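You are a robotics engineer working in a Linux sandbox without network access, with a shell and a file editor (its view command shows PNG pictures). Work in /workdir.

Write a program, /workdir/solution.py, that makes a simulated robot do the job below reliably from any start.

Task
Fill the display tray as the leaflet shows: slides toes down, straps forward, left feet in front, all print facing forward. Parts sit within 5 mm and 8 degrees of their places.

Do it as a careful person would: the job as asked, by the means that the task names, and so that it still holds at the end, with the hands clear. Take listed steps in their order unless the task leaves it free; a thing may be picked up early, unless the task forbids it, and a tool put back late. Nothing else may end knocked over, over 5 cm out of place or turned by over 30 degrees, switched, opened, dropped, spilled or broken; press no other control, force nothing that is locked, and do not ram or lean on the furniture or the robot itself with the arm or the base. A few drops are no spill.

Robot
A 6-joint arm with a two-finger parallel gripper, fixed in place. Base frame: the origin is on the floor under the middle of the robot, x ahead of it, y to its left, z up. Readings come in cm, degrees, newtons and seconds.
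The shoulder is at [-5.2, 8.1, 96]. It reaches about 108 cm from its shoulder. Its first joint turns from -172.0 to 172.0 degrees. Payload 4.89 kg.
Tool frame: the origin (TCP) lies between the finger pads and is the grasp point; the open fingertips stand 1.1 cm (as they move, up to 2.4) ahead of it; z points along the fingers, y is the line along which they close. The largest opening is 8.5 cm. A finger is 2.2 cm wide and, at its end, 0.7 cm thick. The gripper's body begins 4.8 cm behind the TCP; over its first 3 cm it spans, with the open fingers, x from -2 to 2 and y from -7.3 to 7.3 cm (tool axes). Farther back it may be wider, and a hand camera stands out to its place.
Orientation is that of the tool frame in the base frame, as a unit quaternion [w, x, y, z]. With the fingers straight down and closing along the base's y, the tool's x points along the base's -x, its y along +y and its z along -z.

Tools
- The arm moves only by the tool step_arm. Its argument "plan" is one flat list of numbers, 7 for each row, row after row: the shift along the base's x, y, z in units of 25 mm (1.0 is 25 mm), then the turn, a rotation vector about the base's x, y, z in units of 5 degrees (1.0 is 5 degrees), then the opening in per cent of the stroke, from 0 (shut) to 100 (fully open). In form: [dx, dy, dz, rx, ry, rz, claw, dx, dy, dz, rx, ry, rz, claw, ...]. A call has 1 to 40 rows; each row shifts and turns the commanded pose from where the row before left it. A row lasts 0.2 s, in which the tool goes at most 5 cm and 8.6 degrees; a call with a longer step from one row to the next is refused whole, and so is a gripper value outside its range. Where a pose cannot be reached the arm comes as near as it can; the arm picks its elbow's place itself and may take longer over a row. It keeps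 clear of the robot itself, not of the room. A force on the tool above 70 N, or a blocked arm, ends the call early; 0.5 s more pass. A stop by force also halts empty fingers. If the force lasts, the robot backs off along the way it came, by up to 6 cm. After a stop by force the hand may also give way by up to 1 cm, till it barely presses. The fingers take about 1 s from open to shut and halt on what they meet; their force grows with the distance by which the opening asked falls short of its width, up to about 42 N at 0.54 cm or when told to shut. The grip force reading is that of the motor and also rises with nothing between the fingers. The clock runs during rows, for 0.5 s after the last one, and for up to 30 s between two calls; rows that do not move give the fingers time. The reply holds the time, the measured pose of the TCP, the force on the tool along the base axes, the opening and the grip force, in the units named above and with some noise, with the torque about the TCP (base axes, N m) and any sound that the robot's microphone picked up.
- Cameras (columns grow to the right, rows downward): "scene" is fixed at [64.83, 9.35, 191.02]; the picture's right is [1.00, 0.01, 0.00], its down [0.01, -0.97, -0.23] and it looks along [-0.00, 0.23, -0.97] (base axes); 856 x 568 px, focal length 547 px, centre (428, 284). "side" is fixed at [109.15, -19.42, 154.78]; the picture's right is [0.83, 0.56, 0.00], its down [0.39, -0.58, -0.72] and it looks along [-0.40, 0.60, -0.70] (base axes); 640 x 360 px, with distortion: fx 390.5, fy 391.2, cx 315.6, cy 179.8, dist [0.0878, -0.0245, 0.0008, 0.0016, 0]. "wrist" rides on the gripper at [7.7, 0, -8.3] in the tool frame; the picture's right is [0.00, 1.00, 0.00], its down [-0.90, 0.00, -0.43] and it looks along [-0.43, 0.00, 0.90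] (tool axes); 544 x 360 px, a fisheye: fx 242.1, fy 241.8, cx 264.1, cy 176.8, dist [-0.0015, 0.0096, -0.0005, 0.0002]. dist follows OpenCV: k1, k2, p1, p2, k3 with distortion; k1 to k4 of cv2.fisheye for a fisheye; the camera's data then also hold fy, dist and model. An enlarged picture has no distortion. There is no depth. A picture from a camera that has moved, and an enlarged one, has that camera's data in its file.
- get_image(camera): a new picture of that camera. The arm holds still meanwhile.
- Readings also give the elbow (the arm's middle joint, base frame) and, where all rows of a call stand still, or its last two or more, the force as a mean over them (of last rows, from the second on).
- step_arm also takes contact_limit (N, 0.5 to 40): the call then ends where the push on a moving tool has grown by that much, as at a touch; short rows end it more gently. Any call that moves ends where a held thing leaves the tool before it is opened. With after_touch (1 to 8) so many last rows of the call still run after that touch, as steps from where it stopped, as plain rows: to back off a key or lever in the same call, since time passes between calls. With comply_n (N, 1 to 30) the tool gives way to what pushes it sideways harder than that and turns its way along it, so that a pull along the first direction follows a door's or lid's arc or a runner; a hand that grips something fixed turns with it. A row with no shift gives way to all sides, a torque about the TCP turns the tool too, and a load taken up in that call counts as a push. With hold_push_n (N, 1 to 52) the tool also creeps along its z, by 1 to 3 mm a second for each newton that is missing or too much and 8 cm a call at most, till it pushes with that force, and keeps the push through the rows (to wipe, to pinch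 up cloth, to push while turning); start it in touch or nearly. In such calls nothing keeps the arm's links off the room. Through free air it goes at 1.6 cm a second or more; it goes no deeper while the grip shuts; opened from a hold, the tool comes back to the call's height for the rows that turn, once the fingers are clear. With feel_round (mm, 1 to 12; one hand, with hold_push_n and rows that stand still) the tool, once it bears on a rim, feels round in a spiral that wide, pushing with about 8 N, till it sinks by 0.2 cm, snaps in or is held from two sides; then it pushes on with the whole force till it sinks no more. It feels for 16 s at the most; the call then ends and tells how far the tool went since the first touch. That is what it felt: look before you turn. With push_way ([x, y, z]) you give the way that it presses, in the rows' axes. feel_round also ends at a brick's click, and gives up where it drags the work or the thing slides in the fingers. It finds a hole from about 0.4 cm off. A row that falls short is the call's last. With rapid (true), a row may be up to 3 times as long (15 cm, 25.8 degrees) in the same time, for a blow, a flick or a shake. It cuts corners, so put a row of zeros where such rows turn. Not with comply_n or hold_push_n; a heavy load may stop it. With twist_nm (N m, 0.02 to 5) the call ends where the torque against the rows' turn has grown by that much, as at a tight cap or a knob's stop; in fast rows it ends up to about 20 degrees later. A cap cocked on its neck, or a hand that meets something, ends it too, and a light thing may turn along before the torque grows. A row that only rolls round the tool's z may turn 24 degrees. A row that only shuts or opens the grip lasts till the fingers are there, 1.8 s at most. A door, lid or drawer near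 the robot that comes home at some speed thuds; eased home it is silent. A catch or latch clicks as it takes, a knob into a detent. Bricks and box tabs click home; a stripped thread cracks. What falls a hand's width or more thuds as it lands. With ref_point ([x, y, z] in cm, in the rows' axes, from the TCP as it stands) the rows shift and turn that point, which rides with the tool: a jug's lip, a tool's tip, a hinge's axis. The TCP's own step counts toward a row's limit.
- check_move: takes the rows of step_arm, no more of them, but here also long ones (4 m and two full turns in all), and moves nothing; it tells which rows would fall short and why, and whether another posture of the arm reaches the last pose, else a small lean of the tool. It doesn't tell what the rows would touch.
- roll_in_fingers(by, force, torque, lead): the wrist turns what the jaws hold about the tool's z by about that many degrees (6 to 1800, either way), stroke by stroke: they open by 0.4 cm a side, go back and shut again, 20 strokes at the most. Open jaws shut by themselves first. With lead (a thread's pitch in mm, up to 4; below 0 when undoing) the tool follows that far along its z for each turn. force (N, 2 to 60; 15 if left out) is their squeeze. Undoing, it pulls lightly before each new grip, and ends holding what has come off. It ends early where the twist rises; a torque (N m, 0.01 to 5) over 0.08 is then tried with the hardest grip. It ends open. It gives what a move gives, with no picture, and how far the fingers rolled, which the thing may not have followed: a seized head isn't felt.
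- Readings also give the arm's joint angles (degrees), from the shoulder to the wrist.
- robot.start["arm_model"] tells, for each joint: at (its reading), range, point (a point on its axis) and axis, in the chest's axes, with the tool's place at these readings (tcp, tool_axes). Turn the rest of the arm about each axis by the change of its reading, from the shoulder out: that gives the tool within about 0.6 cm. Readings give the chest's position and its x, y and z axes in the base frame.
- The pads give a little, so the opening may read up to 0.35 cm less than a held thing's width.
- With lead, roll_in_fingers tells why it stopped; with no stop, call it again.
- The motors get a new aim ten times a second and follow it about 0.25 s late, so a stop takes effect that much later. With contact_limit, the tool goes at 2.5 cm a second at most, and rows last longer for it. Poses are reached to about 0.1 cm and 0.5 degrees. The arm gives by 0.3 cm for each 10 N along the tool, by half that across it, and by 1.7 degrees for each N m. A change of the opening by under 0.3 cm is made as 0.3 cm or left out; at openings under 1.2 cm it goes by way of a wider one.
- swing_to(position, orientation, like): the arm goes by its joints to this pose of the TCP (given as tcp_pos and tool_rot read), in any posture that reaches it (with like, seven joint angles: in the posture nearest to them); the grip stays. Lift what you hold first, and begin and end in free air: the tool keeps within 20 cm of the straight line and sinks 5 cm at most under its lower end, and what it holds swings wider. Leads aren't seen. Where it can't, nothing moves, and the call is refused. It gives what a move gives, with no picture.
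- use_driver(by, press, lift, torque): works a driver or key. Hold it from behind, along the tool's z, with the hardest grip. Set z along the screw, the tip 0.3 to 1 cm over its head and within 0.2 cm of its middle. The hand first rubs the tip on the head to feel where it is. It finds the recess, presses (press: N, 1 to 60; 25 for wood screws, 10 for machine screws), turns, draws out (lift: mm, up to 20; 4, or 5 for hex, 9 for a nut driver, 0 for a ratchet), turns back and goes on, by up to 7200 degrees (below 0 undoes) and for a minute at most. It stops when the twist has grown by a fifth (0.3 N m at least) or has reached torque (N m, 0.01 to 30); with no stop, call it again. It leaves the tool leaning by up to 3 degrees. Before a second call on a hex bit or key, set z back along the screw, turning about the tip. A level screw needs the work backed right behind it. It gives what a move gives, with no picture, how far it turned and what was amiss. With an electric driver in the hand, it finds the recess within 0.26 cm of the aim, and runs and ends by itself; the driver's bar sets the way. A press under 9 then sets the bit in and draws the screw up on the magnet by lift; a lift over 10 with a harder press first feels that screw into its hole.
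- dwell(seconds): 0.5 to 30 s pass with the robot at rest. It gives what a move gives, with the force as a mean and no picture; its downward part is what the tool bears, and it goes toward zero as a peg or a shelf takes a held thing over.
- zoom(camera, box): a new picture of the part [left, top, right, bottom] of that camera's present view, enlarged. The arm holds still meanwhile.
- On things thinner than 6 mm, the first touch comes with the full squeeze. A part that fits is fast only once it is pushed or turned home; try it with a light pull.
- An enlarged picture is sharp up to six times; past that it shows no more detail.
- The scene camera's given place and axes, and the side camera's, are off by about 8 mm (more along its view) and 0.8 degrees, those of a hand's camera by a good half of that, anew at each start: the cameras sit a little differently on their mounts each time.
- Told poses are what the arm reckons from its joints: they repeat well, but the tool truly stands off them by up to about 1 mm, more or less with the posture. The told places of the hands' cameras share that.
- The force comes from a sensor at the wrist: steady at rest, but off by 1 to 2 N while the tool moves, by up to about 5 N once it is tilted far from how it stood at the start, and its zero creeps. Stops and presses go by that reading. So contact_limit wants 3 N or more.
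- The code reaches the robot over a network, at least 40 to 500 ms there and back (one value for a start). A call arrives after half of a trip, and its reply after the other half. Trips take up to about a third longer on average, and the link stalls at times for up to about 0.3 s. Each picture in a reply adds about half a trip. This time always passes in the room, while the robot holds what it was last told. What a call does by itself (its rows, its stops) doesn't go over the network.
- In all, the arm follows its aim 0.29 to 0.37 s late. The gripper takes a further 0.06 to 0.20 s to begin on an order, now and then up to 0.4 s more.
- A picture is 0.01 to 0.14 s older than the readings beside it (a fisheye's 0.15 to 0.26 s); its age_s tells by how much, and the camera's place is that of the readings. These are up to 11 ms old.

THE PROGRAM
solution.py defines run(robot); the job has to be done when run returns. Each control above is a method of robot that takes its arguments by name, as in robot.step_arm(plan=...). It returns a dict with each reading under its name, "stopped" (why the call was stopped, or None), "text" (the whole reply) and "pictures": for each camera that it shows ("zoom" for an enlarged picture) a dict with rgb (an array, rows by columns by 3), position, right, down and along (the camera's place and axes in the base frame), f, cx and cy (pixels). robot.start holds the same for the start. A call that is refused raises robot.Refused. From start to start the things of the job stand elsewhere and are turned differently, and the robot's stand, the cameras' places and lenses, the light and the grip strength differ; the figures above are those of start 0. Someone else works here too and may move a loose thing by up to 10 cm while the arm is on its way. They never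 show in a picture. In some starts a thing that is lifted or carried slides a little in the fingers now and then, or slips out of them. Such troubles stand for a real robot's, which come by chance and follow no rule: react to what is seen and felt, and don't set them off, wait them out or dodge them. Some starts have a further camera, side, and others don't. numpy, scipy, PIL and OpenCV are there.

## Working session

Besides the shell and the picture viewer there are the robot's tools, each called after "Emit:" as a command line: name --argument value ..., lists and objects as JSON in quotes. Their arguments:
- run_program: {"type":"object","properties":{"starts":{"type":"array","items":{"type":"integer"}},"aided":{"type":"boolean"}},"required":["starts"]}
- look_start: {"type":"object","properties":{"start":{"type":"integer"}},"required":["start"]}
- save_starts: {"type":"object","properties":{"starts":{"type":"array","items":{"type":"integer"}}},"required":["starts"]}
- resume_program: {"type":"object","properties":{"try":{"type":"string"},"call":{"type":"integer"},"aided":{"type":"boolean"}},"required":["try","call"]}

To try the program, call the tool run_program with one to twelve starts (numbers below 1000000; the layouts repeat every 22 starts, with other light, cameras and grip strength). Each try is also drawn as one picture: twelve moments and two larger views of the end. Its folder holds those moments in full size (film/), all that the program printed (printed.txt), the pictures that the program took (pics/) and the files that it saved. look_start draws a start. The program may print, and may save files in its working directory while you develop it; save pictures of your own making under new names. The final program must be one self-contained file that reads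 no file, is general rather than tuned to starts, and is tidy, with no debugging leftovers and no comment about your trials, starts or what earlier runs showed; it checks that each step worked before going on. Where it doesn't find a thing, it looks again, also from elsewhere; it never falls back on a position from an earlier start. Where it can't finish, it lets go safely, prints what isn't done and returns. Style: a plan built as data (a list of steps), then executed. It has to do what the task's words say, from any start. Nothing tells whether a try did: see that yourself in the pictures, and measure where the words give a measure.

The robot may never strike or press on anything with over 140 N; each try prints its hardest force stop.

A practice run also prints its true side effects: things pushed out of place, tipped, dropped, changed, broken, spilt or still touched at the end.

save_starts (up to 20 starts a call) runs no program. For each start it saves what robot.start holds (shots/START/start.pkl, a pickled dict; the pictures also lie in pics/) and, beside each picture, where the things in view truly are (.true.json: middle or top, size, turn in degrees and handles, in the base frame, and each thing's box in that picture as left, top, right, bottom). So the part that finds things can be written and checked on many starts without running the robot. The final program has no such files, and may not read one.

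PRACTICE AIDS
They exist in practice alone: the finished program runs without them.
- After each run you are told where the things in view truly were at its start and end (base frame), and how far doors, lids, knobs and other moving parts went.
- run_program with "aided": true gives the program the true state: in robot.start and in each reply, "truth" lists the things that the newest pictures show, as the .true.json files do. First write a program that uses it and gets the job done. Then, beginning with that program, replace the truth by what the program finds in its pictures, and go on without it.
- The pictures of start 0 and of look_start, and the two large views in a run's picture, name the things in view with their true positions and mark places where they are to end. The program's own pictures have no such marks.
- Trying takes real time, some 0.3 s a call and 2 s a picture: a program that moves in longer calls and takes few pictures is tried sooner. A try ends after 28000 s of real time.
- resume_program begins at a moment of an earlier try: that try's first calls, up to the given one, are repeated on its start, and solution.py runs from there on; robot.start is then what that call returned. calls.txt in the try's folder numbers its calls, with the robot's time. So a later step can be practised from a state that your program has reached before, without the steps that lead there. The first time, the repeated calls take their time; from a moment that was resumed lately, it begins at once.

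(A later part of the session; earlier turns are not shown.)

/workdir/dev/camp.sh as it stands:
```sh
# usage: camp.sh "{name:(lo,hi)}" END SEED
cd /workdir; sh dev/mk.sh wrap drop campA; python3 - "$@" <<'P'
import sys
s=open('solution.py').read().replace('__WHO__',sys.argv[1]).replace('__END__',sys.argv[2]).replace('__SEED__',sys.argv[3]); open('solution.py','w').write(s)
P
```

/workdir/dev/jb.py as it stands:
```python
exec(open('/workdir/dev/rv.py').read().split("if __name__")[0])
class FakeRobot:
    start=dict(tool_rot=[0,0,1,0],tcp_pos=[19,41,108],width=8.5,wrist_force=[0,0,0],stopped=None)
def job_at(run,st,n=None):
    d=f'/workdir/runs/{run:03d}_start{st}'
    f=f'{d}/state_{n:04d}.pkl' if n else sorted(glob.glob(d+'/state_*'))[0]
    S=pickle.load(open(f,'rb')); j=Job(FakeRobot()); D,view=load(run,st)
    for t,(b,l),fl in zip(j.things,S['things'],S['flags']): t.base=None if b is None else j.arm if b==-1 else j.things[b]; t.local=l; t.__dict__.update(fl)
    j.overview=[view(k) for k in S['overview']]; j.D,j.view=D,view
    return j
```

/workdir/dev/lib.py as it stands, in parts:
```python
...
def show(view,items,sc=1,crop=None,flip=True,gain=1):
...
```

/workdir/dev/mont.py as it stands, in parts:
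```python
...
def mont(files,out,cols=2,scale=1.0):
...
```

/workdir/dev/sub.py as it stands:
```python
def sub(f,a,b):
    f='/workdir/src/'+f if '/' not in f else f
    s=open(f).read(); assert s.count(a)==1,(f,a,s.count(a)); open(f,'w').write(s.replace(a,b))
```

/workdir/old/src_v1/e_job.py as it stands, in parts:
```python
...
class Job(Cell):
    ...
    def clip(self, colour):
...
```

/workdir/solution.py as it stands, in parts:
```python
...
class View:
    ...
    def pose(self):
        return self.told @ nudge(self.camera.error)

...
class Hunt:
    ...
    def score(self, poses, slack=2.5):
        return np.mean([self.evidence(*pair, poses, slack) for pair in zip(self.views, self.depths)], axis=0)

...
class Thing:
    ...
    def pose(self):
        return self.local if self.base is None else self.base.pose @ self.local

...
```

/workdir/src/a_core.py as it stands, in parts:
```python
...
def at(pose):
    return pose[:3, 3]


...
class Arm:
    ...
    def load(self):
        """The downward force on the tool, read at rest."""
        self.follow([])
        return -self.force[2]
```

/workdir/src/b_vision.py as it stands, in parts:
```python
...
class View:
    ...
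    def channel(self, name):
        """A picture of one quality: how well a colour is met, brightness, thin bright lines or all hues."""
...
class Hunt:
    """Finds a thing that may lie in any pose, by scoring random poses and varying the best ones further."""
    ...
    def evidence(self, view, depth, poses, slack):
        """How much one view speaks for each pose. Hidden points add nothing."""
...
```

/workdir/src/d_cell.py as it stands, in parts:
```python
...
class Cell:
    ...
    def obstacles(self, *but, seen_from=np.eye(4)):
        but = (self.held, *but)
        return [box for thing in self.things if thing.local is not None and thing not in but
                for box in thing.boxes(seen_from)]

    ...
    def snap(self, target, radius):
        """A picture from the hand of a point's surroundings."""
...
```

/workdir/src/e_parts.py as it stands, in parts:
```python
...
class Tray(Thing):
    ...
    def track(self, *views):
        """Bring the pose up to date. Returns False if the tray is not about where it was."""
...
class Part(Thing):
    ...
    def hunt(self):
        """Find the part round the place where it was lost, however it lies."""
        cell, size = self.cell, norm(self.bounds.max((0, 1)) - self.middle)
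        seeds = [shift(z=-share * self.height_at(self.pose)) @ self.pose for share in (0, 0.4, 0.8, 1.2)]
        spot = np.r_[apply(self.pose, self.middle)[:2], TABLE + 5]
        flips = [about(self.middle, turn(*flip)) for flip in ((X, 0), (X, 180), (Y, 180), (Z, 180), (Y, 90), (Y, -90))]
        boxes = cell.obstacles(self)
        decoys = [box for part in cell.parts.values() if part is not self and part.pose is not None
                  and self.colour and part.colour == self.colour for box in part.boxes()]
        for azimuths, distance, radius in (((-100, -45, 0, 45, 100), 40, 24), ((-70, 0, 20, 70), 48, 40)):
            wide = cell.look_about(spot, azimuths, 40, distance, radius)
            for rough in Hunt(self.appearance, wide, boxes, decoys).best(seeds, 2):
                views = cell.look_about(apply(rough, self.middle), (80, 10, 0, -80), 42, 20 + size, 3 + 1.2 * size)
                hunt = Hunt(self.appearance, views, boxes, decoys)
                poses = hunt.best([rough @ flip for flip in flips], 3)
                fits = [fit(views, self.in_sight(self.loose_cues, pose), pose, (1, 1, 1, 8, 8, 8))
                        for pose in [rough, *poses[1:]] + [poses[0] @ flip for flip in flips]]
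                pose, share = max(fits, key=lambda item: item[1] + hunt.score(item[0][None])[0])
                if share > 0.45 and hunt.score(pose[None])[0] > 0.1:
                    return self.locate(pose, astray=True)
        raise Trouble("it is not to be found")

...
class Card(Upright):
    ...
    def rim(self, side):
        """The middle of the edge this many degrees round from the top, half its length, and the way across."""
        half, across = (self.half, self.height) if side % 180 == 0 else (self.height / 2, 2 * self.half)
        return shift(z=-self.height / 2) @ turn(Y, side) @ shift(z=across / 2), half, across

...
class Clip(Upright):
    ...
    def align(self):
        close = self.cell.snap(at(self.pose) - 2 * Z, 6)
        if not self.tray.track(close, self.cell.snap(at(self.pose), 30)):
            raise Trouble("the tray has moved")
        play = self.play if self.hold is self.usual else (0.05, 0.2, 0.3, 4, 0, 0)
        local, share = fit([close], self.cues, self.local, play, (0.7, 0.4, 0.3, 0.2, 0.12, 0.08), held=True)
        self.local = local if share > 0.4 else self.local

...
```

Emit:
resume_program --try "051_start156" --call 510 --aided true

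```text
start 156: the program ran to its end; ended at 1750 s after 167 calls; force stops 0; side effects: none; picture: runs/054_start156/film.png
truly, at the start (base frame, cm): display tray middle [46.4, 65.9, 79.6], turned -40.0 degrees; long divider middle [37.1, 57.6, 79.2], turned -46.0 degrees; short divider middle [76.1, 38.2, 79.2], turned 53.0 degrees; short divider middle [78.9, 36.1, 79.2], turned 53.0 degrees; short divider middle [81.6, 33.9, 79.2], turned 53.0 degrees; pink left-foot toddler slide middle [22.1, 71.9, 76.4], turned -50.0 degrees; pink right-foot toddler slide middle [74.2, 49.4, 76.4], turned 127.0 degrees; pink size clip middle [31.6, 53.2, 77.1], turned -50.0 degrees; green left-foot toddler slide middle [51.3, 44.0, 76.4], turned -44.0 degrees; green right-foot toddler slide middle [32.2, 88.7, 76.4], turned -67.0 degrees; green size clip middle [24.5, 61.7, 77.1], turned -50.0 degrees; orange left-foot toddler slide middle [19.0, 96.3, 76.4], turned 113.0 degrees; orange right-foot toddler slide middle [64.5, 56.7, 76.4], turned -42.0 degrees; orange size clip middle [35.2, 49.0, 77.1], turned -50.0 degrees; purple left-foot toddler slide middle [60.9, 36.9, 76.4], turned 128.0 degrees; purple right-foot toddler slide middle [16.3, 78.4, 76.4], turned -45.0 degrees
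truly, at the end (base frame, cm): display tray middle [47.1, 66.7, 79.6], turned -44.0 degrees; long divider middle [46.9, 66.4, 79.1], turned -44.0 degrees; short divider middle [41.9, 71.1, 79.1], turned 47.0 degrees; short divider middle [46.9, 66.5, 79.1], turned 47.0 degrees; short divider middle [51.8, 61.7, 79.1], turned 47.0 degrees; pink left-foot toddler slide middle [37.7, 71.6, 81.9], turned 137.0 degrees; pink right-foot toddler slide middle [41.7, 75.5, 81.9], turned 136.0 degrees; pink size clip middle [35.7, 69.3, 83.0], turned -43.0 degrees; green left-foot toddler slide middle [42.7, 66.9, 81.9], turned 136.0 degrees; green right-foot toddler slide middle [46.6, 70.9, 81.9], turned 136.0 degrees; green size clip middle [40.5, 64.7, 83.0], turned -44.0 degrees; orange left-foot toddler slide middle [47.5, 62.3, 81.9], turned 136.0 degrees; orange right-foot toddler slide middle [51.4, 66.2, 81.9], turned 136.0 degrees; orange size clip middle [35.2, 49.1, 77.1], turned -50.0 degrees; purple left-foot toddler slide middle [52.4, 57.7, 81.9], turned 136.0 degrees; purple right-foot toddler slide middle [56.4, 61.5, 81.9], turned 136.0 degrees
green clip None
```

Emit:
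resume_program --try "051_start159" --call 420 --aided true

```text
start 159: the program ran to its end; ended at 1883 s after 339 calls; force stops 0; side effects: show clip pink is still touched; picture: runs/055_start159/film.png
truly, at the start (base frame, cm): display tray middle [47.7, 54.5, 79.6], turned -47.0 degrees; long divider middle [39.9, 46.5, 79.2], turned -51.0 degrees; short divider middle [74.1, 25.0, 79.2], turned 18.0 degrees; short divider middle [75.2, 21.7, 79.2], turned 18.0 degrees; short divider middle [76.3, 18.4, 79.2], turned 18.0 degrees; pink left-foot toddler slide middle [26.1, 60.7, 76.4], turned -44.0 degrees; pink right-foot toddler slide middle [73.4, 37.7, 76.4], turned 134.0 degrees; pink size clip middle [35.5, 41.6, 77.1], turned -44.0 degrees; green left-foot toddler slide middle [54.4, 31.8, 76.4], turned -49.0 degrees; green right-foot toddler slide middle [38.6, 80.9, 76.4], turned -36.0 degrees; green size clip middle [27.6, 49.3, 77.1], turned -44.0 degrees; orange left-foot toddler slide middle [17.6, 78.5, 76.4], turned 139.0 degrees; orange right-foot toddler slide middle [65.9, 44.0, 76.4], turned -48.0 degrees; orange size clip middle [39.4, 37.8, 77.1], turned -44.0 degrees; purple left-foot toddler slide middle [60.8, 25.2, 76.4], turned 140.0 degrees; purple right-foot toddler slide middle [18.6, 64.5, 76.4], turned -47.0 degrees
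truly, at the end (base frame, cm): display tray middle [48.7, 55.6, 79.6], turned -48.0 degrees; long divider middle [48.5, 55.3, 79.1], turned -48.0 degrees; short divider middle [43.9, 60.4, 79.1], turned 42.0 degrees; short divider middle [48.5, 55.4, 79.1], turned 41.0 degrees; short divider middle [53.0, 50.2, 79.1], turned 41.0 degrees; pink left-foot toddler slide middle [39.8, 61.3, 81.9], turned 132.0 degrees; pink right-foot toddler slide middle [43.9, 64.9, 81.9], turned 132.0 degrees; pink size clip middle [36.8, 58.7, 86.2], turned -49.0 degrees; green left-foot toddler slide middle [44.3, 56.2, 81.9], turned 132.0 degrees; green right-foot toddler slide middle [48.4, 59.9, 81.9], turned 132.0 degrees; green size clip middle [27.7, 49.5, 77.1], turned -45.0 degrees; orange left-foot toddler slide middle [48.7, 51.2, 81.9], turned 132.0 degrees; orange right-foot toddler slide middle [53.0, 54.7, 81.9], turned 132.0 degrees; orange size clip middle [39.5, 37.9, 77.1], turned -45.0 degrees; purple left-foot toddler slide middle [53.3, 46.1, 81.9], turned 132.0 degrees; purple right-foot toddler slide middle [57.4, 49.8, 81.9], turned 131.0 degrees
pink clip pink clip: the tray has moved
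```

```bash
cd /workdir; grep -vE "  scan|truth (pink|green|orange|purple) (l|r)|truth long|load|  grip" runs/055_start159/log.txt | grep -vE "fit (track|<dict|hunt|measure)" | cut -c1-170 | head -70; echo; grep -E "sits|lower|best_hold" runs/053_start157/log.txt | cut -c1-170
```

```text
[8 994s] STEP pink clip
[10 997s]   sits rescue<advance pink clip False err [-0.13 -0.2   6.37  0.22  0.05  0.31] true None []
[28 1038s]   hunt rescue<advance at [-3.5 -6.6  1.7] tilt 180 true 180 err [ 0.03 -0.03  0.16]
[28 1038s]   best_hold rescue<advance cost 1.70 gap 5.0 tip [ 0.  -0.3 -0.6] way [ 0.   -0.5   0.87] world [ 0.37  0.35 -0.86] room -0.5
[33 1057s]   rest set_down<advance [-28.9  -7.1   1.6] z [ 0.89  0.45 -0.  ]
[34 1068s]    STOP row  34: the held thing left the tool; the commanded pose is now the m [1.5, -0.4, -2.1] w 0.0
[34 1068s] TROUBLE ('it is not in the fingers',) follow<go
[35 1069s] TROUBLE ('it is not in the fingers',) follow<grip
[39 1082s]    truth display tray [ 48.7  55.6  79.6 -48.    0. ] from [ 48.1  55.1  79.6 -48.    0. ]
[39 1082s]    MOVED pink size clip [25.9 70.2 74.4 56.  90. ] from [ 40.9  53.2  75.5 -45.  180. ]
[57 1124s]   hunt rescue<advance at [-26.1  -6.2   0.4] tilt 90 true 90 err [-0.08  0.04  0.03]
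[57 1124s]   best_hold rescue<advance cost 0.87 gap 5.0 tip [ 0.  -0.5 -0.7] way [ 0.   -0.71  0.71] world [ 0.58 -0.4  -0.71] room 10.7
[62 1141s]   rest set_down<advance [ 24.6 -11.9   0.7] z [-0.38 -0.19 -0.91]
[65 1155s]    STOP row  touch [-3.2, -4.2, 4.4] w 3.6
[65 1155s]   lower lay<set_down left 0.22 off [ 0.19 -0.08 -0.11 -0.07 -0.17 -0.17] F [ 0.26 -3.51  0.78] w 3.6
[69 1166s]    MOVED pink size clip [ 55.6  28.7  75.5 117.  180. ] from [25.9 70.2 74.4 56.  90. ]
[85 1202s]   hunt rescue<advance at [ 24.7 -11.6   1.6] tilt 179 true 180 err [-0.07 -0.05  0.1 ]
[85 1202s]   best_hold rescue<advance cost 0.50 gap 5.0 tip [ 0.   0.3 -0.6] way [0.   0.5  0.87] world [ 0.44  0.23 -0.86] room 2.5
[90 1220s]   rest set_down<advance [ 30.2 -12.4   1.3] z [0.55 0.84 0.  ]
[92 1231s]   lower lay<set_down left -0.04 off [-0.02 -0.03  0.06 -0.24  0.12  0.35] F [-0.37  0.53 -3.55] w 3.6
[96 1241s]    MOVED pink size clip [ 58.2  23.3  74.4 -32.   90. ] from [ 55.6  28.7  75.5 117.  180. ]
[112 1276s]   hunt rescue<advance at [ 30.5 -13.4   0.4] tilt 90 true 90 err [ 0.04 -0.    0.06]
[112 1276s]   best_hold rescue<advance cost 0.00 gap 5.0 tip [ 0.   0.5 -1.7] way [ 0.    0.71 -0.71] world [-0.37 -0.6  -0.71] room 3.2
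[118 1297s]    STOP row  16: the held thing left the tool; the commanded pose is now the m [1.9, -2.8, 1.1] w 0.0
[118 1297s] TROUBLE ('it is not in the fingers',) follow<go
[119 1298s] TROUBLE ('it is not in the fingers',) follow<grip
[123 1308s]    MOVED pink size clip [ 52.6  34.4  74.4 -49.   90. ] from [ 58.2  23.3  74.4 -32.   90. ]
[165 1406s]   hunt rescue<advance at [ 18.4 -10.2   0.4] tilt 91 true 90 err [0.03 0.01 0.05]
[165 1406s]   best_hold rescue<advance cost 0.50 gap 5.0 tip [ 0.   0.7 -1.2] way [ 0.  1. -0.] world [-0.01 -0.01 -1.  ] room 1.5
[170 1425s]   rest set_down<advance [28.2 -2.5  0.3] z [0.55 0.83 0.  ]
[172 1433s]    STOP row  touch [1.1, -0.9, 1.1] w 3.6
[172 1433s]   lower lay<set_down left 0.09 off [ 0.05  0.   -0.09  0.1   0.13 -0.13] F [ 0.68 -0.81  1.6 ] w 3.6
[176 1440s]    MOVED pink size clip [ 64.   31.   74.4 -33.   90. ] from [ 52.6  34.4  74.4 -49.   90. ]
[216 1542s] TROUBLE ('it is not to be found',) hunt<rescue
[238 1598s]   hunt rescue<advance at [28.5 -3.8  0.7] tilt 105 true 90 err [-0.06 -0.25  0.08]
[238 1598s]   best_hold rescue<advance cost 0.87 gap 5.0 tip [ 0.  -0.5 -0.7] way [ 0.   -0.71  0.71] world [ 0.28  0.42 -0.87] room 2.0
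[243 1620s]   rest set_down<advance [ 31.6 -11.7   0.4] z [ 0.13  0.4  -0.91]
[245 1632s]   lower lay<set_down left -0.03 off [-0.03  0.02  0.01  0.04 -0.05 -0.24] F [-0.19  0.32 -4.35] w 3.6
[249 1643s]    MOVED pink size clip [ 60.   23.3  75.5 161.  180. ] from [ 64.   31.   74.4 -33.   90. ]
[265 1679s]   hunt rescue<advance at [ 31.7 -11.9   1.5] tilt 180 true 180 err [-0.02 -0.04  0.01]
[265 1679s]   best_hold rescue<advance cost 0.50 gap 5.0 tip [ 0.   0.3 -0.6] way [0.   0.5  0.87] world [ 0.17  0.48 -0.86] room 4.9
[270 1701s]   rest set_down<advance [28.5 -8.2  1.3] z [0.55 0.83 0.  ]
[272 1714s]   lower lay<set_down left -0.01 off [-0.    0.03  0.02  0.13  0.02  0.03] F [ 0.45  0.21 -3.18] w 3.6
[276 1724s]    MOVED pink size clip [ 60.   27.1  74.4 -35.   90. ] from [ 60.   23.3  75.5 161.  180. ]
[324 1846s]   hunt rescue<advance at [28.8 -9.5  0.4] tilt 90 true 90 err [ 0.03 -0.02  0.07]
[324 1846s]   best_hold rescue<advance cost 0.00 gap 5.0 tip [ 0.   0.5 -1.7] way [ 0.    0.71 -0.71] world [-0.4  -0.58 -0.7 ] room 2.4
[331 1870s]    held pink size cl centre err [-0.01  0.06  0.05] tilt err 0
[332 1870s]    held pink size cl centre err [-0.01  0.06  0.05] tilt err 0
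[332 1870s] TROUBLE ('the tray has moved',) align<feed
[336 1878s]    SLIP pink clip [-0.57  0.01  2.62 -0.16] [-0.73 -0.02  3.02 -0.61]
[336 1878s]    held pink size cl centre err [ 0.02  0.45 -0.13] tilt err -1
[338 1882s]    held pink size cl centre err [-0.    0.41 -0.17] tilt err 1
[339 1882s]    held pink size cl centre err [-0.    0.41 -0.17] tilt err 1
[339 1882s] TROUBLE ('the tray has moved',) align<feed
[339 1882s] FINAL +0.0+0.3/90 +0.1+0.2/90 +0.0+0.2/90 +0.0+0.2/90 -0.1+0.2/90 +0.1+0.1/90 -0.1+0.2/90 -0.1+0.1/90
[339 1882s] END cpu 127 rss 223

[10 983s]   sits rescue<advance pink clip False err [-0.08 -0.21  8.35  0.36 -0.17 -0.1 ] true None []
[28 1025s]   best_hold rescue<advance cost 1.70 gap 4.4 tip [-0.2 -0.6 -1.5] way [-0.26 -0.97 -0.  ] world [ 0.05  0.25 -0.97] room 0.0
[36 1059s]   lower lay<set_down left 0.07 off [ 0.06  0.01 -0.06  0.03  0.13 -0.28] F [ 0.37 -0.14  0.22] w 2.2
[57 1110s]   best_hold rescue<advance cost 0.87 gap 4.4 tip [-0.4 -0.4 -1.5] way [-0.71 -0.71 -0.  ] world [ 0.62  0.33 -0.71] room 4.3
[64 1138s]   lower lay<set_down left 0.10 off [ 0.08  0.06 -0.06  0.16 -0.23 -0.03] F [ 1.61 -3.39 -3.56] w 2.2
[84 1186s]   best_hold rescue<advance cost 0.00 gap 5.0 tip [ 0.   0.5 -1.7] way [ 0.    0.71 -0.71] world [ 0.59  0.37 -0.72] room 7.2
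[96 1218s]   lower feed<put left 0.02 off [ 0.01 -0.03 -0.02 -0.15  0.03 -0.09] F [ 0.5   1.41 -1.06] w 3.6
[100 1228s]   sits advance<_ipart pink clip True err [ 0.1   0.    0.29 -0.    0.57 -0.  ] true [-10.12  -5.74   9.3 ] (0, 1)
```

```bash
cd /workdir; cat > /tmp/t1.py <<'E'
exec(open('/workdir/dev/jb.py').read())
ims=[]
D,view=load(55,159)
ks=[k for k,v in enumerate(D['views']) if 186<=v['n']<=196][-4:]+[k for k,v in enumerate(D['views']) if v['n']==332]
ks=ks[:4]
for k in ks:
    v=view(k); ims.append(show(v,[],0.6))
for k in ks:
    v=view(k); c=v.channel('pink'); ims.append(cv2.resize(np.dstack([c*255]*3).astype(np.uint8)[::-1,::-1],None,fx=.6,fy=.6))
for k in [k for k,v in enumerate(D['views']) if v['n'] in (331,332)]: ims.append(show(view(k),[],0.6))
mont(ims,'/workdir/v/a.png',4)
E
python3 /tmp/t1.py; grep -E "^\[(19[0-9]|21[0-9]) " runs/055_start159/log.txt | cut -c1-150 | head -30
```

```text
[192 1476s]   fit hunt<rescue [68, 69, 70, 71] [-0.05  0.81 -0.24  2.38  3.08  2.9 ] 0.44
[192 1476s]   fit hunt<rescue [68, 69, 70, 71] [-0.23  0.14  0.48 -0.43  1.04 -1.72] 0.19
[192 1476s]   fit hunt<rescue [68, 69, 70, 71] [ 0.13  0.36  0.24 -1.22 -2.11 -0.96] 0.18
[192 1476s]   fit hunt<rescue [68, 69, 70, 71] [-0.43 -0.21 -0.34  1.3   1.97 -2.04] 0.24
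[192 1476s]   fit hunt<rescue [68, 69, 70, 71] [-0.38  0.12  0.16  2.48  0.23 -0.5 ] 0.25
[192 1476s]   fit hunt<rescue [68, 69, 70, 71] [ 0.18 -0.05 -0.02  0.21  2.21  1.29] 0.19
[192 1476s]   fit hunt<rescue [68, 69, 70, 71] [ 0.37  0.19 -0.42 -2.9  -0.9  -1.71] 0.26
[192 1476s]   fit hunt<rescue [68, 69, 70, 71] [ 0.37 -0.16 -0.09 -2.13 -0.96  4.65] 0.25
[192 1476s]   fit hunt<rescue [68, 69, 70, 71] [-0.68  0.09 -0.07 -1.92  2.67  0.72] 0.23
[216 1542s]   fit hunt<rescue [80, 81, 82, 83] [-0.04 -0.05  0.2  -2.32  2.89 -4.06] 0.25
[216 1542s]   fit hunt<rescue [80, 81, 82, 83] [  0.03  -0.03  -0.07  -8.23 -10.61   2.19] 0.88
[216 1542s]   fit hunt<rescue [80, 81, 82, 83] [ 0.08 -0.19  0.42 -2.41  4.45  1.81] 0.46
[216 1542s]   fit hunt<rescue [80, 81, 82, 83] [ 0.08  0.27 -0.    4.94  5.1  11.02] 0.98
[216 1542s]   fit hunt<rescue [80, 81, 82, 83] [ -0.12   0.08  -0.01   5.85  -5.11 -11.21] 0.7
[216 1542s]   fit hunt<rescue [80, 81, 82, 83] [  0.09  -0.15  -0.06   9.7    3.66 -11.72] 0.82
[216 1542s]   fit hunt<rescue [80, 81, 82, 83] [-0.05 -0.36 -0.    9.6  -3.54 11.75] 0.87
[216 1542s]   fit hunt<rescue [80, 81, 82, 83] [ 0.35 -0.11 -0.27 -1.56  3.19 -8.18] 0.32
[216 1542s]   fit hunt<rescue [80, 81, 82, 83] [-0.14 -0.06  0.34  9.95  4.59  1.97] 0.45
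[216 1542s] TROUBLE ('it is not to be found',) hunt<rescue
[217 1548s]   grip note_loss<recover 8.5 -> 8.52
```

View /workdir/v/a.png

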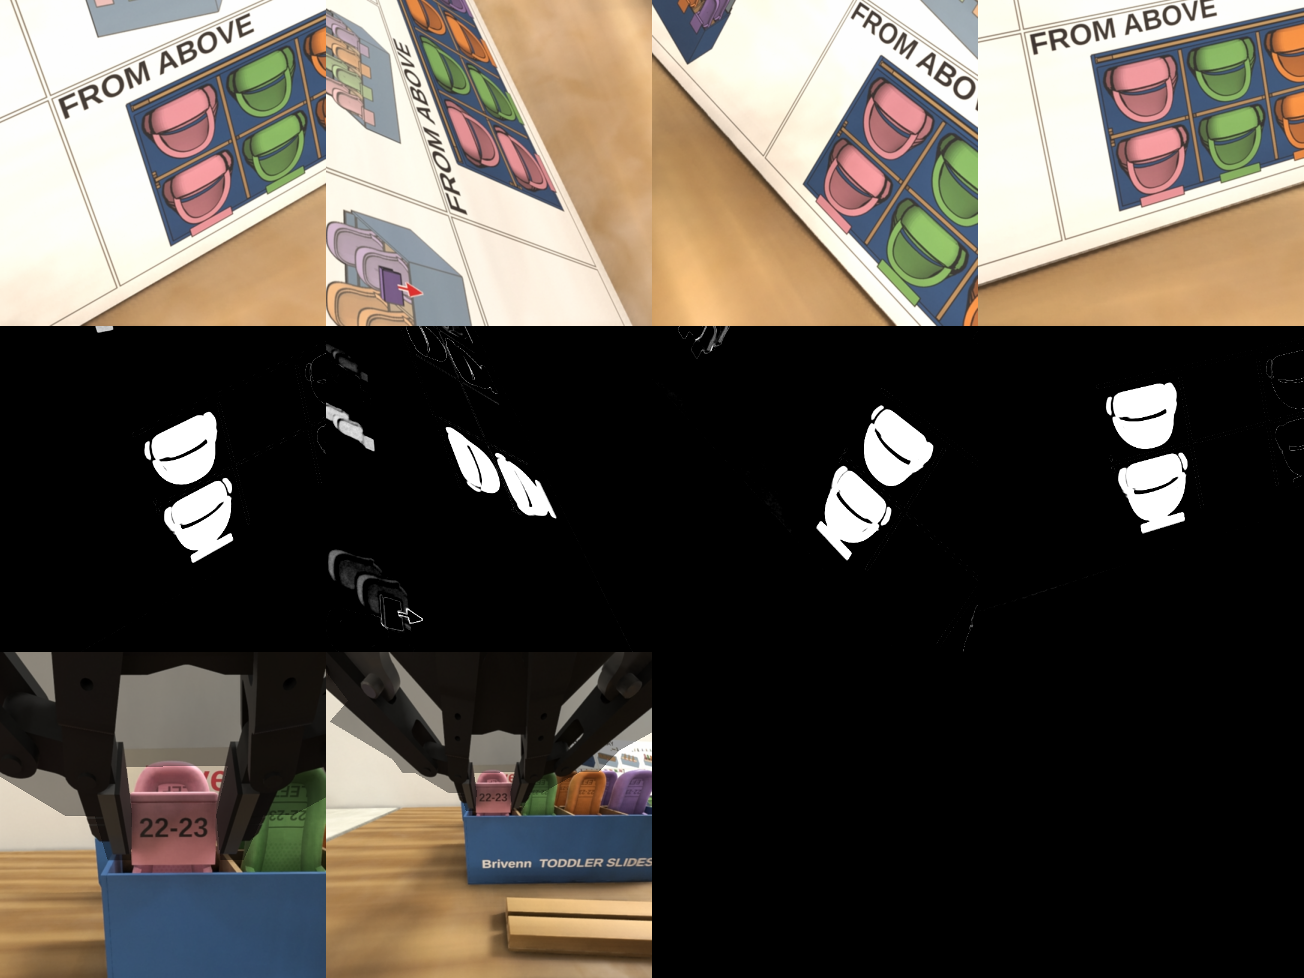

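```bash
cd /workdir; cat > /tmp/e2.py <<'E'
exec(open('/workdir/dev/sub.py').read())
sub('e_parts.py','''        decoys = [box for part in cell.parts.values() if part is not self and part.pose is not None
                  and self.colour and part.colour == self.colour for box in part.boxes()]
''','''        decoys = [box for part in cell.parts.values() if part is not self and part.pose is not None
                  and self.colour and part.colour == self.colour for box in part.boxes()] + cell.leaflet.boxes()
''')
sub('e_parts.py','''        close = self.cell.snap(at(self.pose) - 2 * Z, 6)
        if not self.tray.track(close, self.cell.snap(at(self.pose), 30)):
''','''        """With a slanting hold the camera may be too low to see the tray's rim."""
        close = self.cell.snap(at(self.pose) - 2 * Z, 6)
        if at(close.pose)[2] > at(self.pose)[2] + 5 and not self.tray.track(close, self.cell.snap(at(self.pose), 30)):
''')
E
python3 /tmp/e2.py; cat > /tmp/t4.py <<'E'
exec(open('/workdir/dev/jb.py').read())
np.set_printoptions(suppress=True,precision=2,linewidth=200)
fs=sorted(glob.glob(f'/workdir/runs/055_start159/state_*')); n=min((int(f[-8:-4]) for f in fs),key=lambda m:abs(m-174)); print(n)
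j=job_at(55,159,n); p=j.parts['pink clip']
V=[j.view(k) for k in (80,81,82,83)]
F=[f for f in j.D['fits'] if f['views']==[80,81,82,83]]
boxes=j.obstacles(p); decoys=[box for part in j.parts.values() if part is not p and part.pose is not None and part.colour==p.colour for box in part.boxes()]
h=Hunt(p.appearance,V,boxes,decoys)
for f in F: print(round(f['share'],2),at(f['pose']),f['pose'][:3,1],[h.evidence(v,d,f['pose'][None],2.5).round(2) for v,d in zip(V,h.depths)])
ims=[show(v,[(p.cues,F[3]['pose'])],0.6) for v in V]+[cv2.resize(np.dstack([v.channel('pink')*255,v.channel('pink')*255,np.clip(d*4,0,255)]).astype(np.uint8)[::-1,::-1],None,fx=.6,fy=.6) for v,d in zip(V,h.depths)]
mont(ims,'/workdir/v/a.png',4)
E
python3 /tmp/t4.py
```

```text
174
0.25 [64.06 31.78 74.02] [-0.05 -0.82 -0.56] [array([0.37], dtype=float32), array([0.1], dtype=float32), array([-0.26], dtype=float32), array([-0.27], dtype=float32)]
0.88 [64.76 32.23 74.27] [0.14 0.22 0.97] [array([0.49], dtype=float32), array([0.31], dtype=float32), array([-0.02], dtype=float32), array([-0.27], dtype=float32)]
0.46 [63.39 30.16 76.24] [-0.35 -0.52 -0.78] [array([0.27], dtype=float32), array([0.25], dtype=float32), array([-0.15], dtype=float32), array([-0.4], dtype=float32)]
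0.98 [64.79 32.23 74.37] [ 0.01 -0.01 -1.  ] [array([0.58], dtype=float32), array([0.22], dtype=float32), array([-0.16], dtype=float32), array([-0.25], dtype=float32)]
0.7 [63.12 29.79 74.96] [-0.01 -0.01  1.  ] [array([0.45], dtype=float32), array([0.18], dtype=float32), array([-0.2], dtype=float32), array([-0.38], dtype=float32)]
0.82 [63.15 29.83 75.03] [-0.14 -0.22 -0.97] [array([0.5], dtype=float32), array([0.23], dtype=float32), array([-0.18], dtype=float32), array([-0.31], dtype=float32)]
0.87 [64.77 32.23 74.27] [0.14 0.22 0.97] [array([0.49], dtype=float32), array([0.29], dtype=float32), array([-0.02], dtype=float32), array([-0.27], dtype=float32)]
0.32 [64.83 30.16 75.14] [ 0.03 -0.29 -0.96] [array([0.35], dtype=float32), array([0.12], dtype=float32), array([-0.1], dtype=float32), array([-0.34], dtype=float32)]
0.45 [62.29 31.76 74.47] [-0.04 -0.12 -0.99] [array([0.35], dtype=float32), array([0.13], dtype=float32), array([-0.12], dtype=float32), array([-0.28], dtype=float32)]
```

View /workdir/v/a.png

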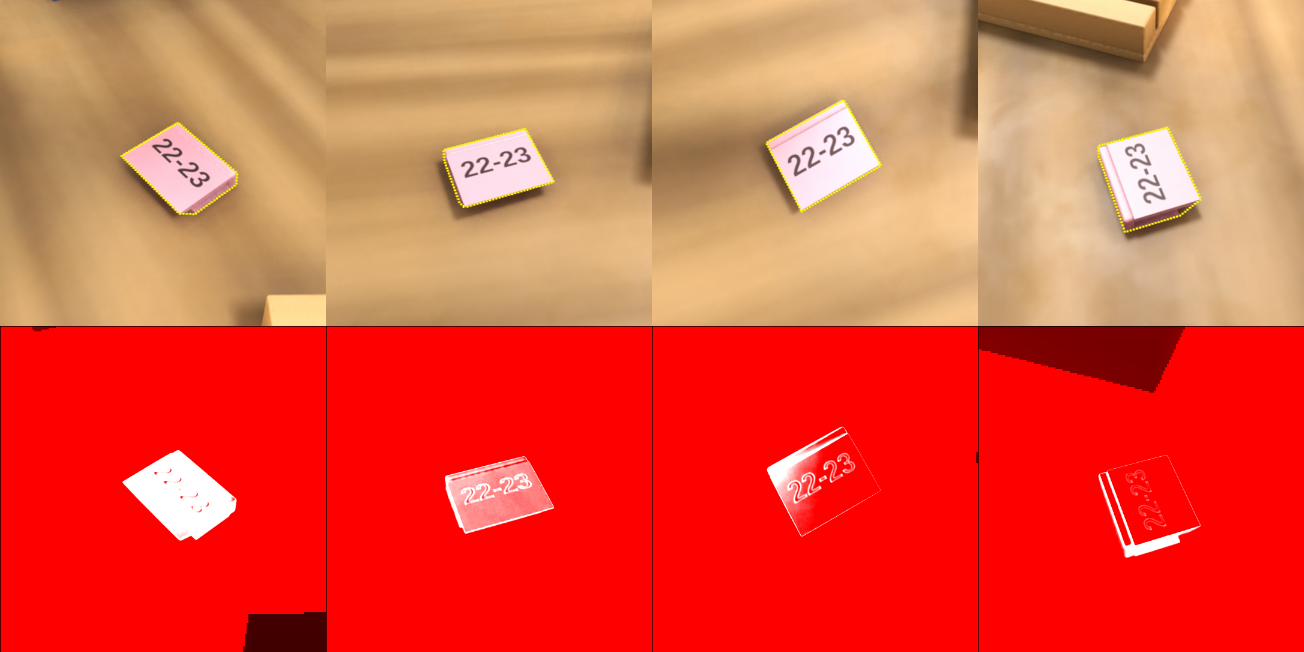

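```bash
cd /workdir; cat > /tmp/e3.py <<'E'
exec(open('/workdir/dev/sub.py').read())
sub('e_parts.py','''                if share > 0.45 and hunt.score(pose[None])[0] > 0.1:''','''                if share > (0.45 if hunt.score(pose[None])[0] > 0.1 else 0.9):''')
E
python3 /tmp/e3.py; cp -r src old/src_v12; sh dev/camp.sh "{'green clip':(1,13),'purple clip':(1,13),'star':(1,13)}" 12 5; tail -5 solution.py
```

```text
        _DR['did'][s.name]=_DR['did'].get(s.name,0)+1; _DR['left']=_DR['rng'].randrange(*_WHO[key]); _p('PLANNED',_DR['left'])
    _take(s)
Upright.take=_tk
PLAN=PLAN[:12]
TRIES=14
```

Emit:
run_program --starts '[160,161,162,163,164,165]' --aided true

```text
start 160: the program ran to its end; ended at 2297 s after 897 calls; force stops 0; side effects: none; picture: runs/056_start160/film.png
truly, at the start (base frame, cm): display tray middle [57.3, 70.8, 79.6], turned -51.0 degrees; long divider middle [46.6, 60.2, 79.2], turned -49.0 degrees; short divider middle [75.1, 33.6, 79.2], turned 24.0 degrees; short divider middle [76.5, 30.4, 79.2], turned 24.0 degrees; short divider middle [77.9, 27.2, 79.2], turned 24.0 degrees; pink left-foot toddler slide middle [34.2, 74.6, 76.4], turned -45.0 degrees; pink right-foot toddler slide middle [82.7, 49.9, 76.4], turned 130.0 degrees; pink size clip middle [43.0, 53.6, 77.1], turned -45.0 degrees; green left-foot toddler slide middle [61.5, 45.9, 76.4], turned -49.0 degrees; green right-foot toddler slide middle [42.5, 93.8, 76.4], turned -62.0 degrees; green size clip middle [35.3, 61.4, 77.1], turned -45.0 degrees; orange left-foot toddler slide middle [20.9, 90.1, 76.4], turned 118.0 degrees; orange right-foot toddler slide middle [75.5, 57.4, 76.4], turned -26.0 degrees; orange size clip middle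 [46.9, 49.7, 77.1], turned -45.0 degrees; purple left-foot toddler slide middle [66.3, 38.7, 76.4], turned 137.0 degrees; purple right-foot toddler slide middle [27.3, 80.9, 76.4], turned -45.0 degrees
truly, at the end (base frame, cm): display tray middle [53.7, 65.9, 79.6], turned -53.0 degrees; long divider middle [53.5, 65.7, 79.1], turned -53.0 degrees; short divider middle [49.3, 71.1, 79.1], turned 38.0 degrees; short divider middle [53.5, 65.7, 79.1], turned 38.0 degrees; short divider middle [57.6, 60.3, 79.1], turned 38.0 degrees; pink left-foot toddler slide middle [45.2, 72.3, 81.9], turned 127.0 degrees; pink right-foot toddler slide middle [49.7, 75.6, 81.9], turned 128.0 degrees; pink size clip middle [42.8, 70.3, 83.0], turned -53.0 degrees; green left-foot toddler slide middle [49.3, 66.9, 81.9], turned 127.0 degrees; green right-foot toddler slide middle [53.8, 70.2, 81.9], turned 127.0 degrees; green size clip middle [47.0, 64.9, 83.0], turned -52.0 degrees; orange left-foot toddler slide middle [53.4, 61.6, 81.9], turned 127.0 degrees; orange right-foot toddler slide middle [57.8, 64.7, 81.9], turned 128.0 degrees; orange size clip middle [51.0, 59.6, 83.0], turned -53.0 degrees; purple left-foot toddler slide middle [57.6, 56.1, 81.9], turned 127.0 degrees; purple right-foot toddler slide middle [62.0, 59.3, 81.9], turned 127.0 degrees
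Stopped (purple clip: the arm did not get through (None)). Not done: size clips, header, star, look over the tray, put right what has shifted.

start 161: the program ran to its end; ended at 2239 s after 894 calls; force stops 0; side effects: none; picture: runs/056_start161/film.png
truly, at the start (base frame, cm): display tray middle [64.5, 63.9, 79.6], turned -48.0 degrees; long divider middle [55.8, 55.0, 79.2], turned -56.0 degrees; short divider middle [83.1, 27.5, 79.2], turned 44.0 degrees; short divider middle [85.5, 25.0, 79.2], turned 44.0 degrees; short divider middle [88.0, 22.5, 79.2], turned 44.0 degrees; pink left-foot toddler slide middle [38.2, 65.7, 76.4], turned -44.0 degrees; pink right-foot toddler slide middle [90.7, 41.9, 76.4], turned 116.0 degrees; pink size clip middle [48.9, 50.0, 77.1], turned -48.0 degrees; green left-foot toddler slide middle [67.7, 40.0, 76.4], turned -47.0 degrees; green right-foot toddler slide middle [54.1, 90.6, 76.4], turned -22.0 degrees; green size clip middle [41.6, 58.2, 77.1], turned -48.0 degrees; orange left-foot toddler slide middle [37.9, 93.0, 76.4], turned 159.0 degrees; orange right-foot toddler slide middle [81.4, 50.9, 76.4], turned -47.0 degrees; orange size clip middle [52.6, 45.9, 77.1], turned -48.0 degrees; purple left-foot toddler slide middle [74.6, 30.2, 76.4], turned 144.0 degrees; purple right-foot toddler slide middle [35.7, 75.8, 76.4], turned -44.0 degrees
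truly, at the end (base frame, cm): display tray middle [61.0, 60.2, 79.6], turned -51.0 degrees; long divider middle [60.8, 60.0, 79.1], turned -51.0 degrees; short divider middle [56.5, 65.3, 79.1], turned 39.0 degrees; short divider middle [60.7, 60.0, 79.1], turned 39.0 degrees; short divider middle [65.0, 54.7, 79.1], turned 39.0 degrees; pink left-foot toddler slide middle [52.4, 66.3, 81.9], turned 129.0 degrees; pink right-foot toddler slide middle [56.7, 69.9, 81.9], turned 129.0 degrees; pink size clip middle [50.2, 64.2, 83.0], turned -51.0 degrees; green left-foot toddler slide middle [56.5, 61.2, 81.9], turned 129.0 degrees; green right-foot toddler slide middle [61.1, 64.3, 81.9], turned 129.0 degrees; green size clip middle [42.1, 70.8, 74.4], turned -54.0 degrees; orange left-foot toddler slide middle [60.7, 55.8, 81.9], turned 128.0 degrees; orange right-foot toddler slide middle [65.3, 59.1, 81.9], turned 129.0 degrees; orange size clip middle [52.6, 45.9, 77.1], turned -48.0 degrees; purple left-foot toddler slide middle [65.1, 50.5, 81.9], turned 129.0 degrees; purple right-foot toddler slide middle [69.5, 53.7, 81.9], turned 129.0 degrees
Stopped (green clip: it catches on its way in). Not done: size clips, header, star, look over the tray, put right what has shifted.

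start 162: the program ran to its end; ended at 2496 s after 1015 calls; force stops 0; side effects: none; picture: runs/056_start162/film.png
truly, at the start (base frame, cm): display tray middle [42.6, 63.0, 79.6], turned -56.0 degrees; long divider middle [34.6, 52.7, 79.2], turned -41.0 degrees; short divider middle [76.1, 39.2, 79.2], turned 25.0 degrees; short divider middle [77.6, 36.1, 79.2], turned 25.0 degrees; short divider middle [79.1, 32.9, 79.2], turned 25.0 degrees; pink left-foot toddler slide middle [18.2, 66.6, 76.4], turned -41.0 degrees; pink right-foot toddler slide middle [66.9, 44.5, 76.4], turned 141.0 degrees; pink size clip middle [28.7, 49.2, 77.1], turned -48.0 degrees; green left-foot toddler slide middle [48.0, 39.1, 76.4], turned -49.0 degrees; green right-foot toddler slide middle [35.1, 87.3, 76.4], turned -57.0 degrees; green size clip middle [21.4, 57.4, 77.1], turned -48.0 degrees; orange left-foot toddler slide middle [11.4, 91.1, 76.4], turned 146.0 degrees; orange right-foot toddler slide middle [62.6, 53.5, 76.4], turned -45.0 degrees; orange size clip middle [32.3, 45.1, 77.1], turned -48.0 degrees; purple left-foot toddler slide middle [55.1, 28.7, 76.4], turned 147.0 degrees; purple right-foot toddler slide middle [16.5, 78.0, 76.4], turned -48.0 degrees
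truly, at the end (base frame, cm): display tray middle [43.2, 63.7, 79.6], turned -57.0 degrees; long divider middle [43.0, 63.5, 79.1], turned -57.0 degrees; short divider middle [39.2, 69.2, 79.1], turned 34.0 degrees; short divider middle [42.9, 63.5, 79.1], turned 34.0 degrees; short divider middle [46.7, 57.8, 79.1], turned 33.0 degrees; pink left-foot toddler slide middle [35.2, 70.6, 81.9], turned 123.0 degrees; pink right-foot toddler slide middle [39.9, 73.7, 81.9], turned 123.0 degrees; pink size clip middle [32.6, 69.0, 83.0], turned -57.0 degrees; green left-foot toddler slide middle [38.9, 65.0, 81.9], turned 123.0 degrees; green right-foot toddler slide middle [43.7, 67.8, 81.9], turned 123.0 degrees; green size clip middle [36.4, 63.2, 83.0], turned -57.0 degrees; orange left-foot toddler slide middle [42.4, 59.4, 81.9], turned 123.0 degrees; orange right-foot toddler slide middle [47.3, 62.3, 81.9], turned 123.0 degrees; orange size clip middle [40.1, 57.5, 83.0], turned -57.0 degrees; purple left-foot toddler slide middle [46.3, 53.7, 81.9], turned 123.0 degrees; purple right-foot toddler slide middle [51.0, 56.6, 81.9], turned 123.0 degrees
The tray is filled.

start 163: the program ran to its end; ended at 4405 s after 1748 calls; force stops 0; side effects: show star on the floor; picture: runs/056_start163/film.png
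truly, at the start (base frame, cm): display tray middle [57.5, 55.3, 79.6], turned -40.0 degrees; long divider middle [46.5, 46.9, 79.2], turned -38.0 degrees; short divider middle [76.4, 18.9, 79.2], turned 17.0 degrees; short divider middle [77.4, 15.6, 79.2], turned 17.0 degrees; short divider middle [78.4, 12.2, 79.2], turned 17.0 degrees; pink left-foot toddler slide middle [33.1, 60.5, 76.4], turned -51.0 degrees; pink right-foot toddler slide middle [81.4, 36.8, 76.4], turned 126.0 degrees; pink size clip middle [41.7, 41.3, 77.1], turned -45.0 degrees; green left-foot toddler slide middle [61.7, 31.5, 76.4], turned -48.0 degrees; green right-foot toddler slide middle [52.3, 84.0, 76.4], turned -28.0 degrees; green size clip middle [34.0, 49.1, 77.1], turned -45.0 degrees; orange left-foot toddler slide middle [28.0, 85.6, 76.4], turned 148.0 degrees; orange right-foot toddler slide middle [74.3, 45.1, 76.4], turned -43.0 degrees; orange size clip middle [45.6, 37.4, 77.1], turned -45.0 degrees; purple left-foot toddler slide middle [67.9, 25.5, 76.4], turned 139.0 degrees; purple right-foot toddler slide middle [32.4, 72.6, 76.4], turned -41.0 degrees
truly, at the end (base frame, cm): display tray middle [57.8, 55.5, 79.6], turned -42.0 degrees; long divider middle [57.6, 55.3, 79.1], turned -42.0 degrees; short divider middle [52.5, 59.9, 79.1], turned 48.0 degrees; short divider middle [57.5, 55.3, 79.1], turned 48.0 degrees; short divider middle [62.6, 50.8, 79.1], turned 42.0 degrees; pink left-foot toddler slide middle [48.3, 60.3, 81.9], turned 138.0 degrees; pink right-foot toddler slide middle [52.0, 64.3, 81.9], turned 138.0 degrees; pink size clip middle [46.4, 57.8, 83.0], turned -42.0 degrees; green left-foot toddler slide middle [53.3, 55.7, 81.9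], turned 138.0 degrees; green right-foot toddler slide middle [57.0, 59.8, 81.9], turned 138.0 degrees; green size clip middle [51.3, 53.4, 83.0], turned -42.0 degrees; orange left-foot toddler slide middle [58.2, 51.2, 81.9], turned 137.0 degrees; orange right-foot toddler slide middle [62.0, 55.3, 81.9], turned 137.0 degrees; orange size clip middle [56.3, 48.8, 83.0], turned -42.0 degrees; purple left-foot toddler slide middle [63.3, 46.6, 81.9], turned 138.0 degrees; purple right-foot toddler slide middle [67.3, 50.5, 81.9], turned 138.0 degrees
Stopped (star: it is not to be found). Not done: star, look over the tray, put right what has shifted.

start 164: the program ran to its end; ended at 3640 s after 1391 calls; force stops 0; side effects: none; picture: runs/056_start164/film.png
truly, at the start (base frame, cm): display tray middle [47.4, 68.4, 79.6], turned -44.0 degrees; long divider middle [37.5, 58.6, 79.2], turned -42.0 degrees; short divider middle [72.7, 36.1, 79.2], turned 44.0 degrees; short divider middle [75.1, 33.5, 79.2], turned 44.0 degrees; short divider middle [77.5, 31.0, 79.2], turned 44.0 degrees; pink left-foot toddler slide middle [22.7, 72.0, 76.4], turned -47.0 degrees; pink right-foot toddler slide middle [72.3, 48.8, 76.4], turned 152.0 degrees; pink size clip middle [32.5, 50.7, 77.1], turned -48.0 degrees; green left-foot toddler slide middle [50.9, 42.4, 76.4], turned -49.0 degrees; green right-foot toddler slide middle [34.5, 90.3, 76.4], turned -5.0 degrees; green size clip middle [25.1, 58.8, 77.1], turned -48.0 degrees; orange left-foot toddler slide middle [18.2, 94.0, 76.4], turned 132.0 degrees; orange right-foot toddler slide middle [63.9, 56.5, 76.4], turned -37.0 degrees; orange size clip middle [36.2, 46.6, 77.1],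 turned -48.0 degrees; purple left-foot toddler slide middle [60.6, 35.0, 76.4], turned 131.0 degrees; purple right-foot toddler slide middle [17.2, 78.1, 76.4], turned -49.0 degrees
truly, at the end (base frame, cm): display tray middle [47.8, 68.6, 79.6], turned -45.0 degrees; long divider middle [47.5, 68.4, 79.1], turned -45.0 degrees; short divider middle [42.7, 73.2, 79.1], turned 46.0 degrees; short divider middle [52.3, 63.7, 79.1], turned 45.0 degrees; short divider middle [77.6, 31.0, 79.2], turned 44.0 degrees; pink left-foot toddler slide middle [38.5, 73.8, 81.9], turned 135.0 degrees; pink right-foot toddler slide middle [42.3, 77.7, 81.9], turned 135.0 degrees; pink size clip middle [36.4, 71.5, 83.0], turned -44.0 degrees; green left-foot toddler slide middle [43.3, 69.0, 81.9], turned 135.0 degrees; green right-foot toddler slide middle [47.3, 72.7, 81.8], turned 135.0 degrees; green size clip middle [41.1, 66.8, 83.0], turned -45.0 degrees; orange left-foot toddler slide middle [47.9, 64.2, 81.8], turned 135.0 degrees; orange right-foot toddler slide middle [52.2, 68.0, 81.9], turned 135.0 degrees; orange size clip middle [47.4, 63.3, 83.3], turned -51.0 degrees; purple left-foot toddler slide middle [52.9, 59.3, 81.8], turned 135.0 degrees; purple right-foot toddler slide middle [57.1, 63.1, 81.9], turned 135.0 degrees
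Stopped (orange clip: it is not to be found). Not done: size clips, header, star, look over the tray, put right what has shifted.

start 165: the program ran to its end; ended at 2979 s after 1185 calls; force stops 0; side effects: none; picture: runs/056_start165/film.png
truly, at the start (base frame, cm): display tray middle [52.2, 56.9, 79.6], turned -46.0 degrees; long divider middle [44.5, 48.5, 79.2], turned -48.0 degrees; short divider middle [75.3, 24.9, 79.2], turned 70.0 degrees; short divider middle [78.5, 23.7, 79.2], turned 70.0 degrees; short divider middle [81.8, 22.5, 79.2], turned 70.0 degrees; pink left-foot toddler slide middle [31.3, 64.4, 76.4], turned -44.0 degrees; pink right-foot toddler slide middle [78.5, 40.6, 76.4], turned 134.0 degrees; pink size clip middle [37.6, 45.1, 77.1], turned -42.0 degrees; green left-foot toddler slide middle [56.3, 33.8, 76.4], turned -46.0 degrees; green right-foot toddler slide middle [42.5, 83.6, 76.4], turned -71.0 degrees; green size clip middle [29.4, 52.4, 77.1], turned -42.0 degrees; orange left-foot toddler slide middle [31.0, 92.2, 76.4], turned 145.0 degrees; orange right-foot toddler slide middle [71.9, 47.7, 76.4], turned -51.0 degrees; orange size clip middle [41.8, 41.5, 77.1], turned -42.0 degrees; purple left-foot toddler slide middle [62.8, 27.3, 76.4], turned 145.0 degrees; purple right-foot toddler slide middle [23.2, 70.2, 76.4], turned -50.0 degrees
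truly, at the end (base frame, cm): display tray middle [53.2, 58.0, 79.6], turned -48.0 degrees; long divider middle [53.1, 57.7, 79.1], turned -48.0 degrees; short divider middle [48.5, 62.7, 79.1], turned 42.0 degrees; short divider middle [53.1, 57.7, 79.1], turned 42.0 degrees; short divider middle [57.6, 52.6, 79.1], turned 42.0 degrees; pink left-foot toddler slide middle [44.3, 63.5, 81.9], turned 132.0 degrees; pink right-foot toddler slide middle [48.5, 67.1, 81.9], turned 132.0 degrees; pink size clip middle [42.1, 61.5, 83.0], turned -48.0 degrees; green left-foot toddler slide middle [48.8, 58.6, 81.9], turned 132.0 degrees; green right-foot toddler slide middle [53.1, 62.1, 81.9], turned 132.0 degrees; green size clip middle [46.6, 56.4, 83.0], turned -48.0 degrees; orange left-foot toddler slide middle [53.5, 53.4, 81.9], turned 132.0 degrees; orange right-foot toddler slide middle [57.5, 57.2, 81.9], turned 132.0 degrees; orange size clip middle [51.2, 51.4, 83.0], turned -48.0 degrees; purple left-foot toddler slide middle [57.9, 48.5, 81.9], turned 132.0 degrees; purple right-foot toddler slide middle [62.0, 52.0, 81.9], turned 128.0 degrees
Stopped (star: the fingers met something on their way to it). Not done: star, look over the tray, put right what has shifted.
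```

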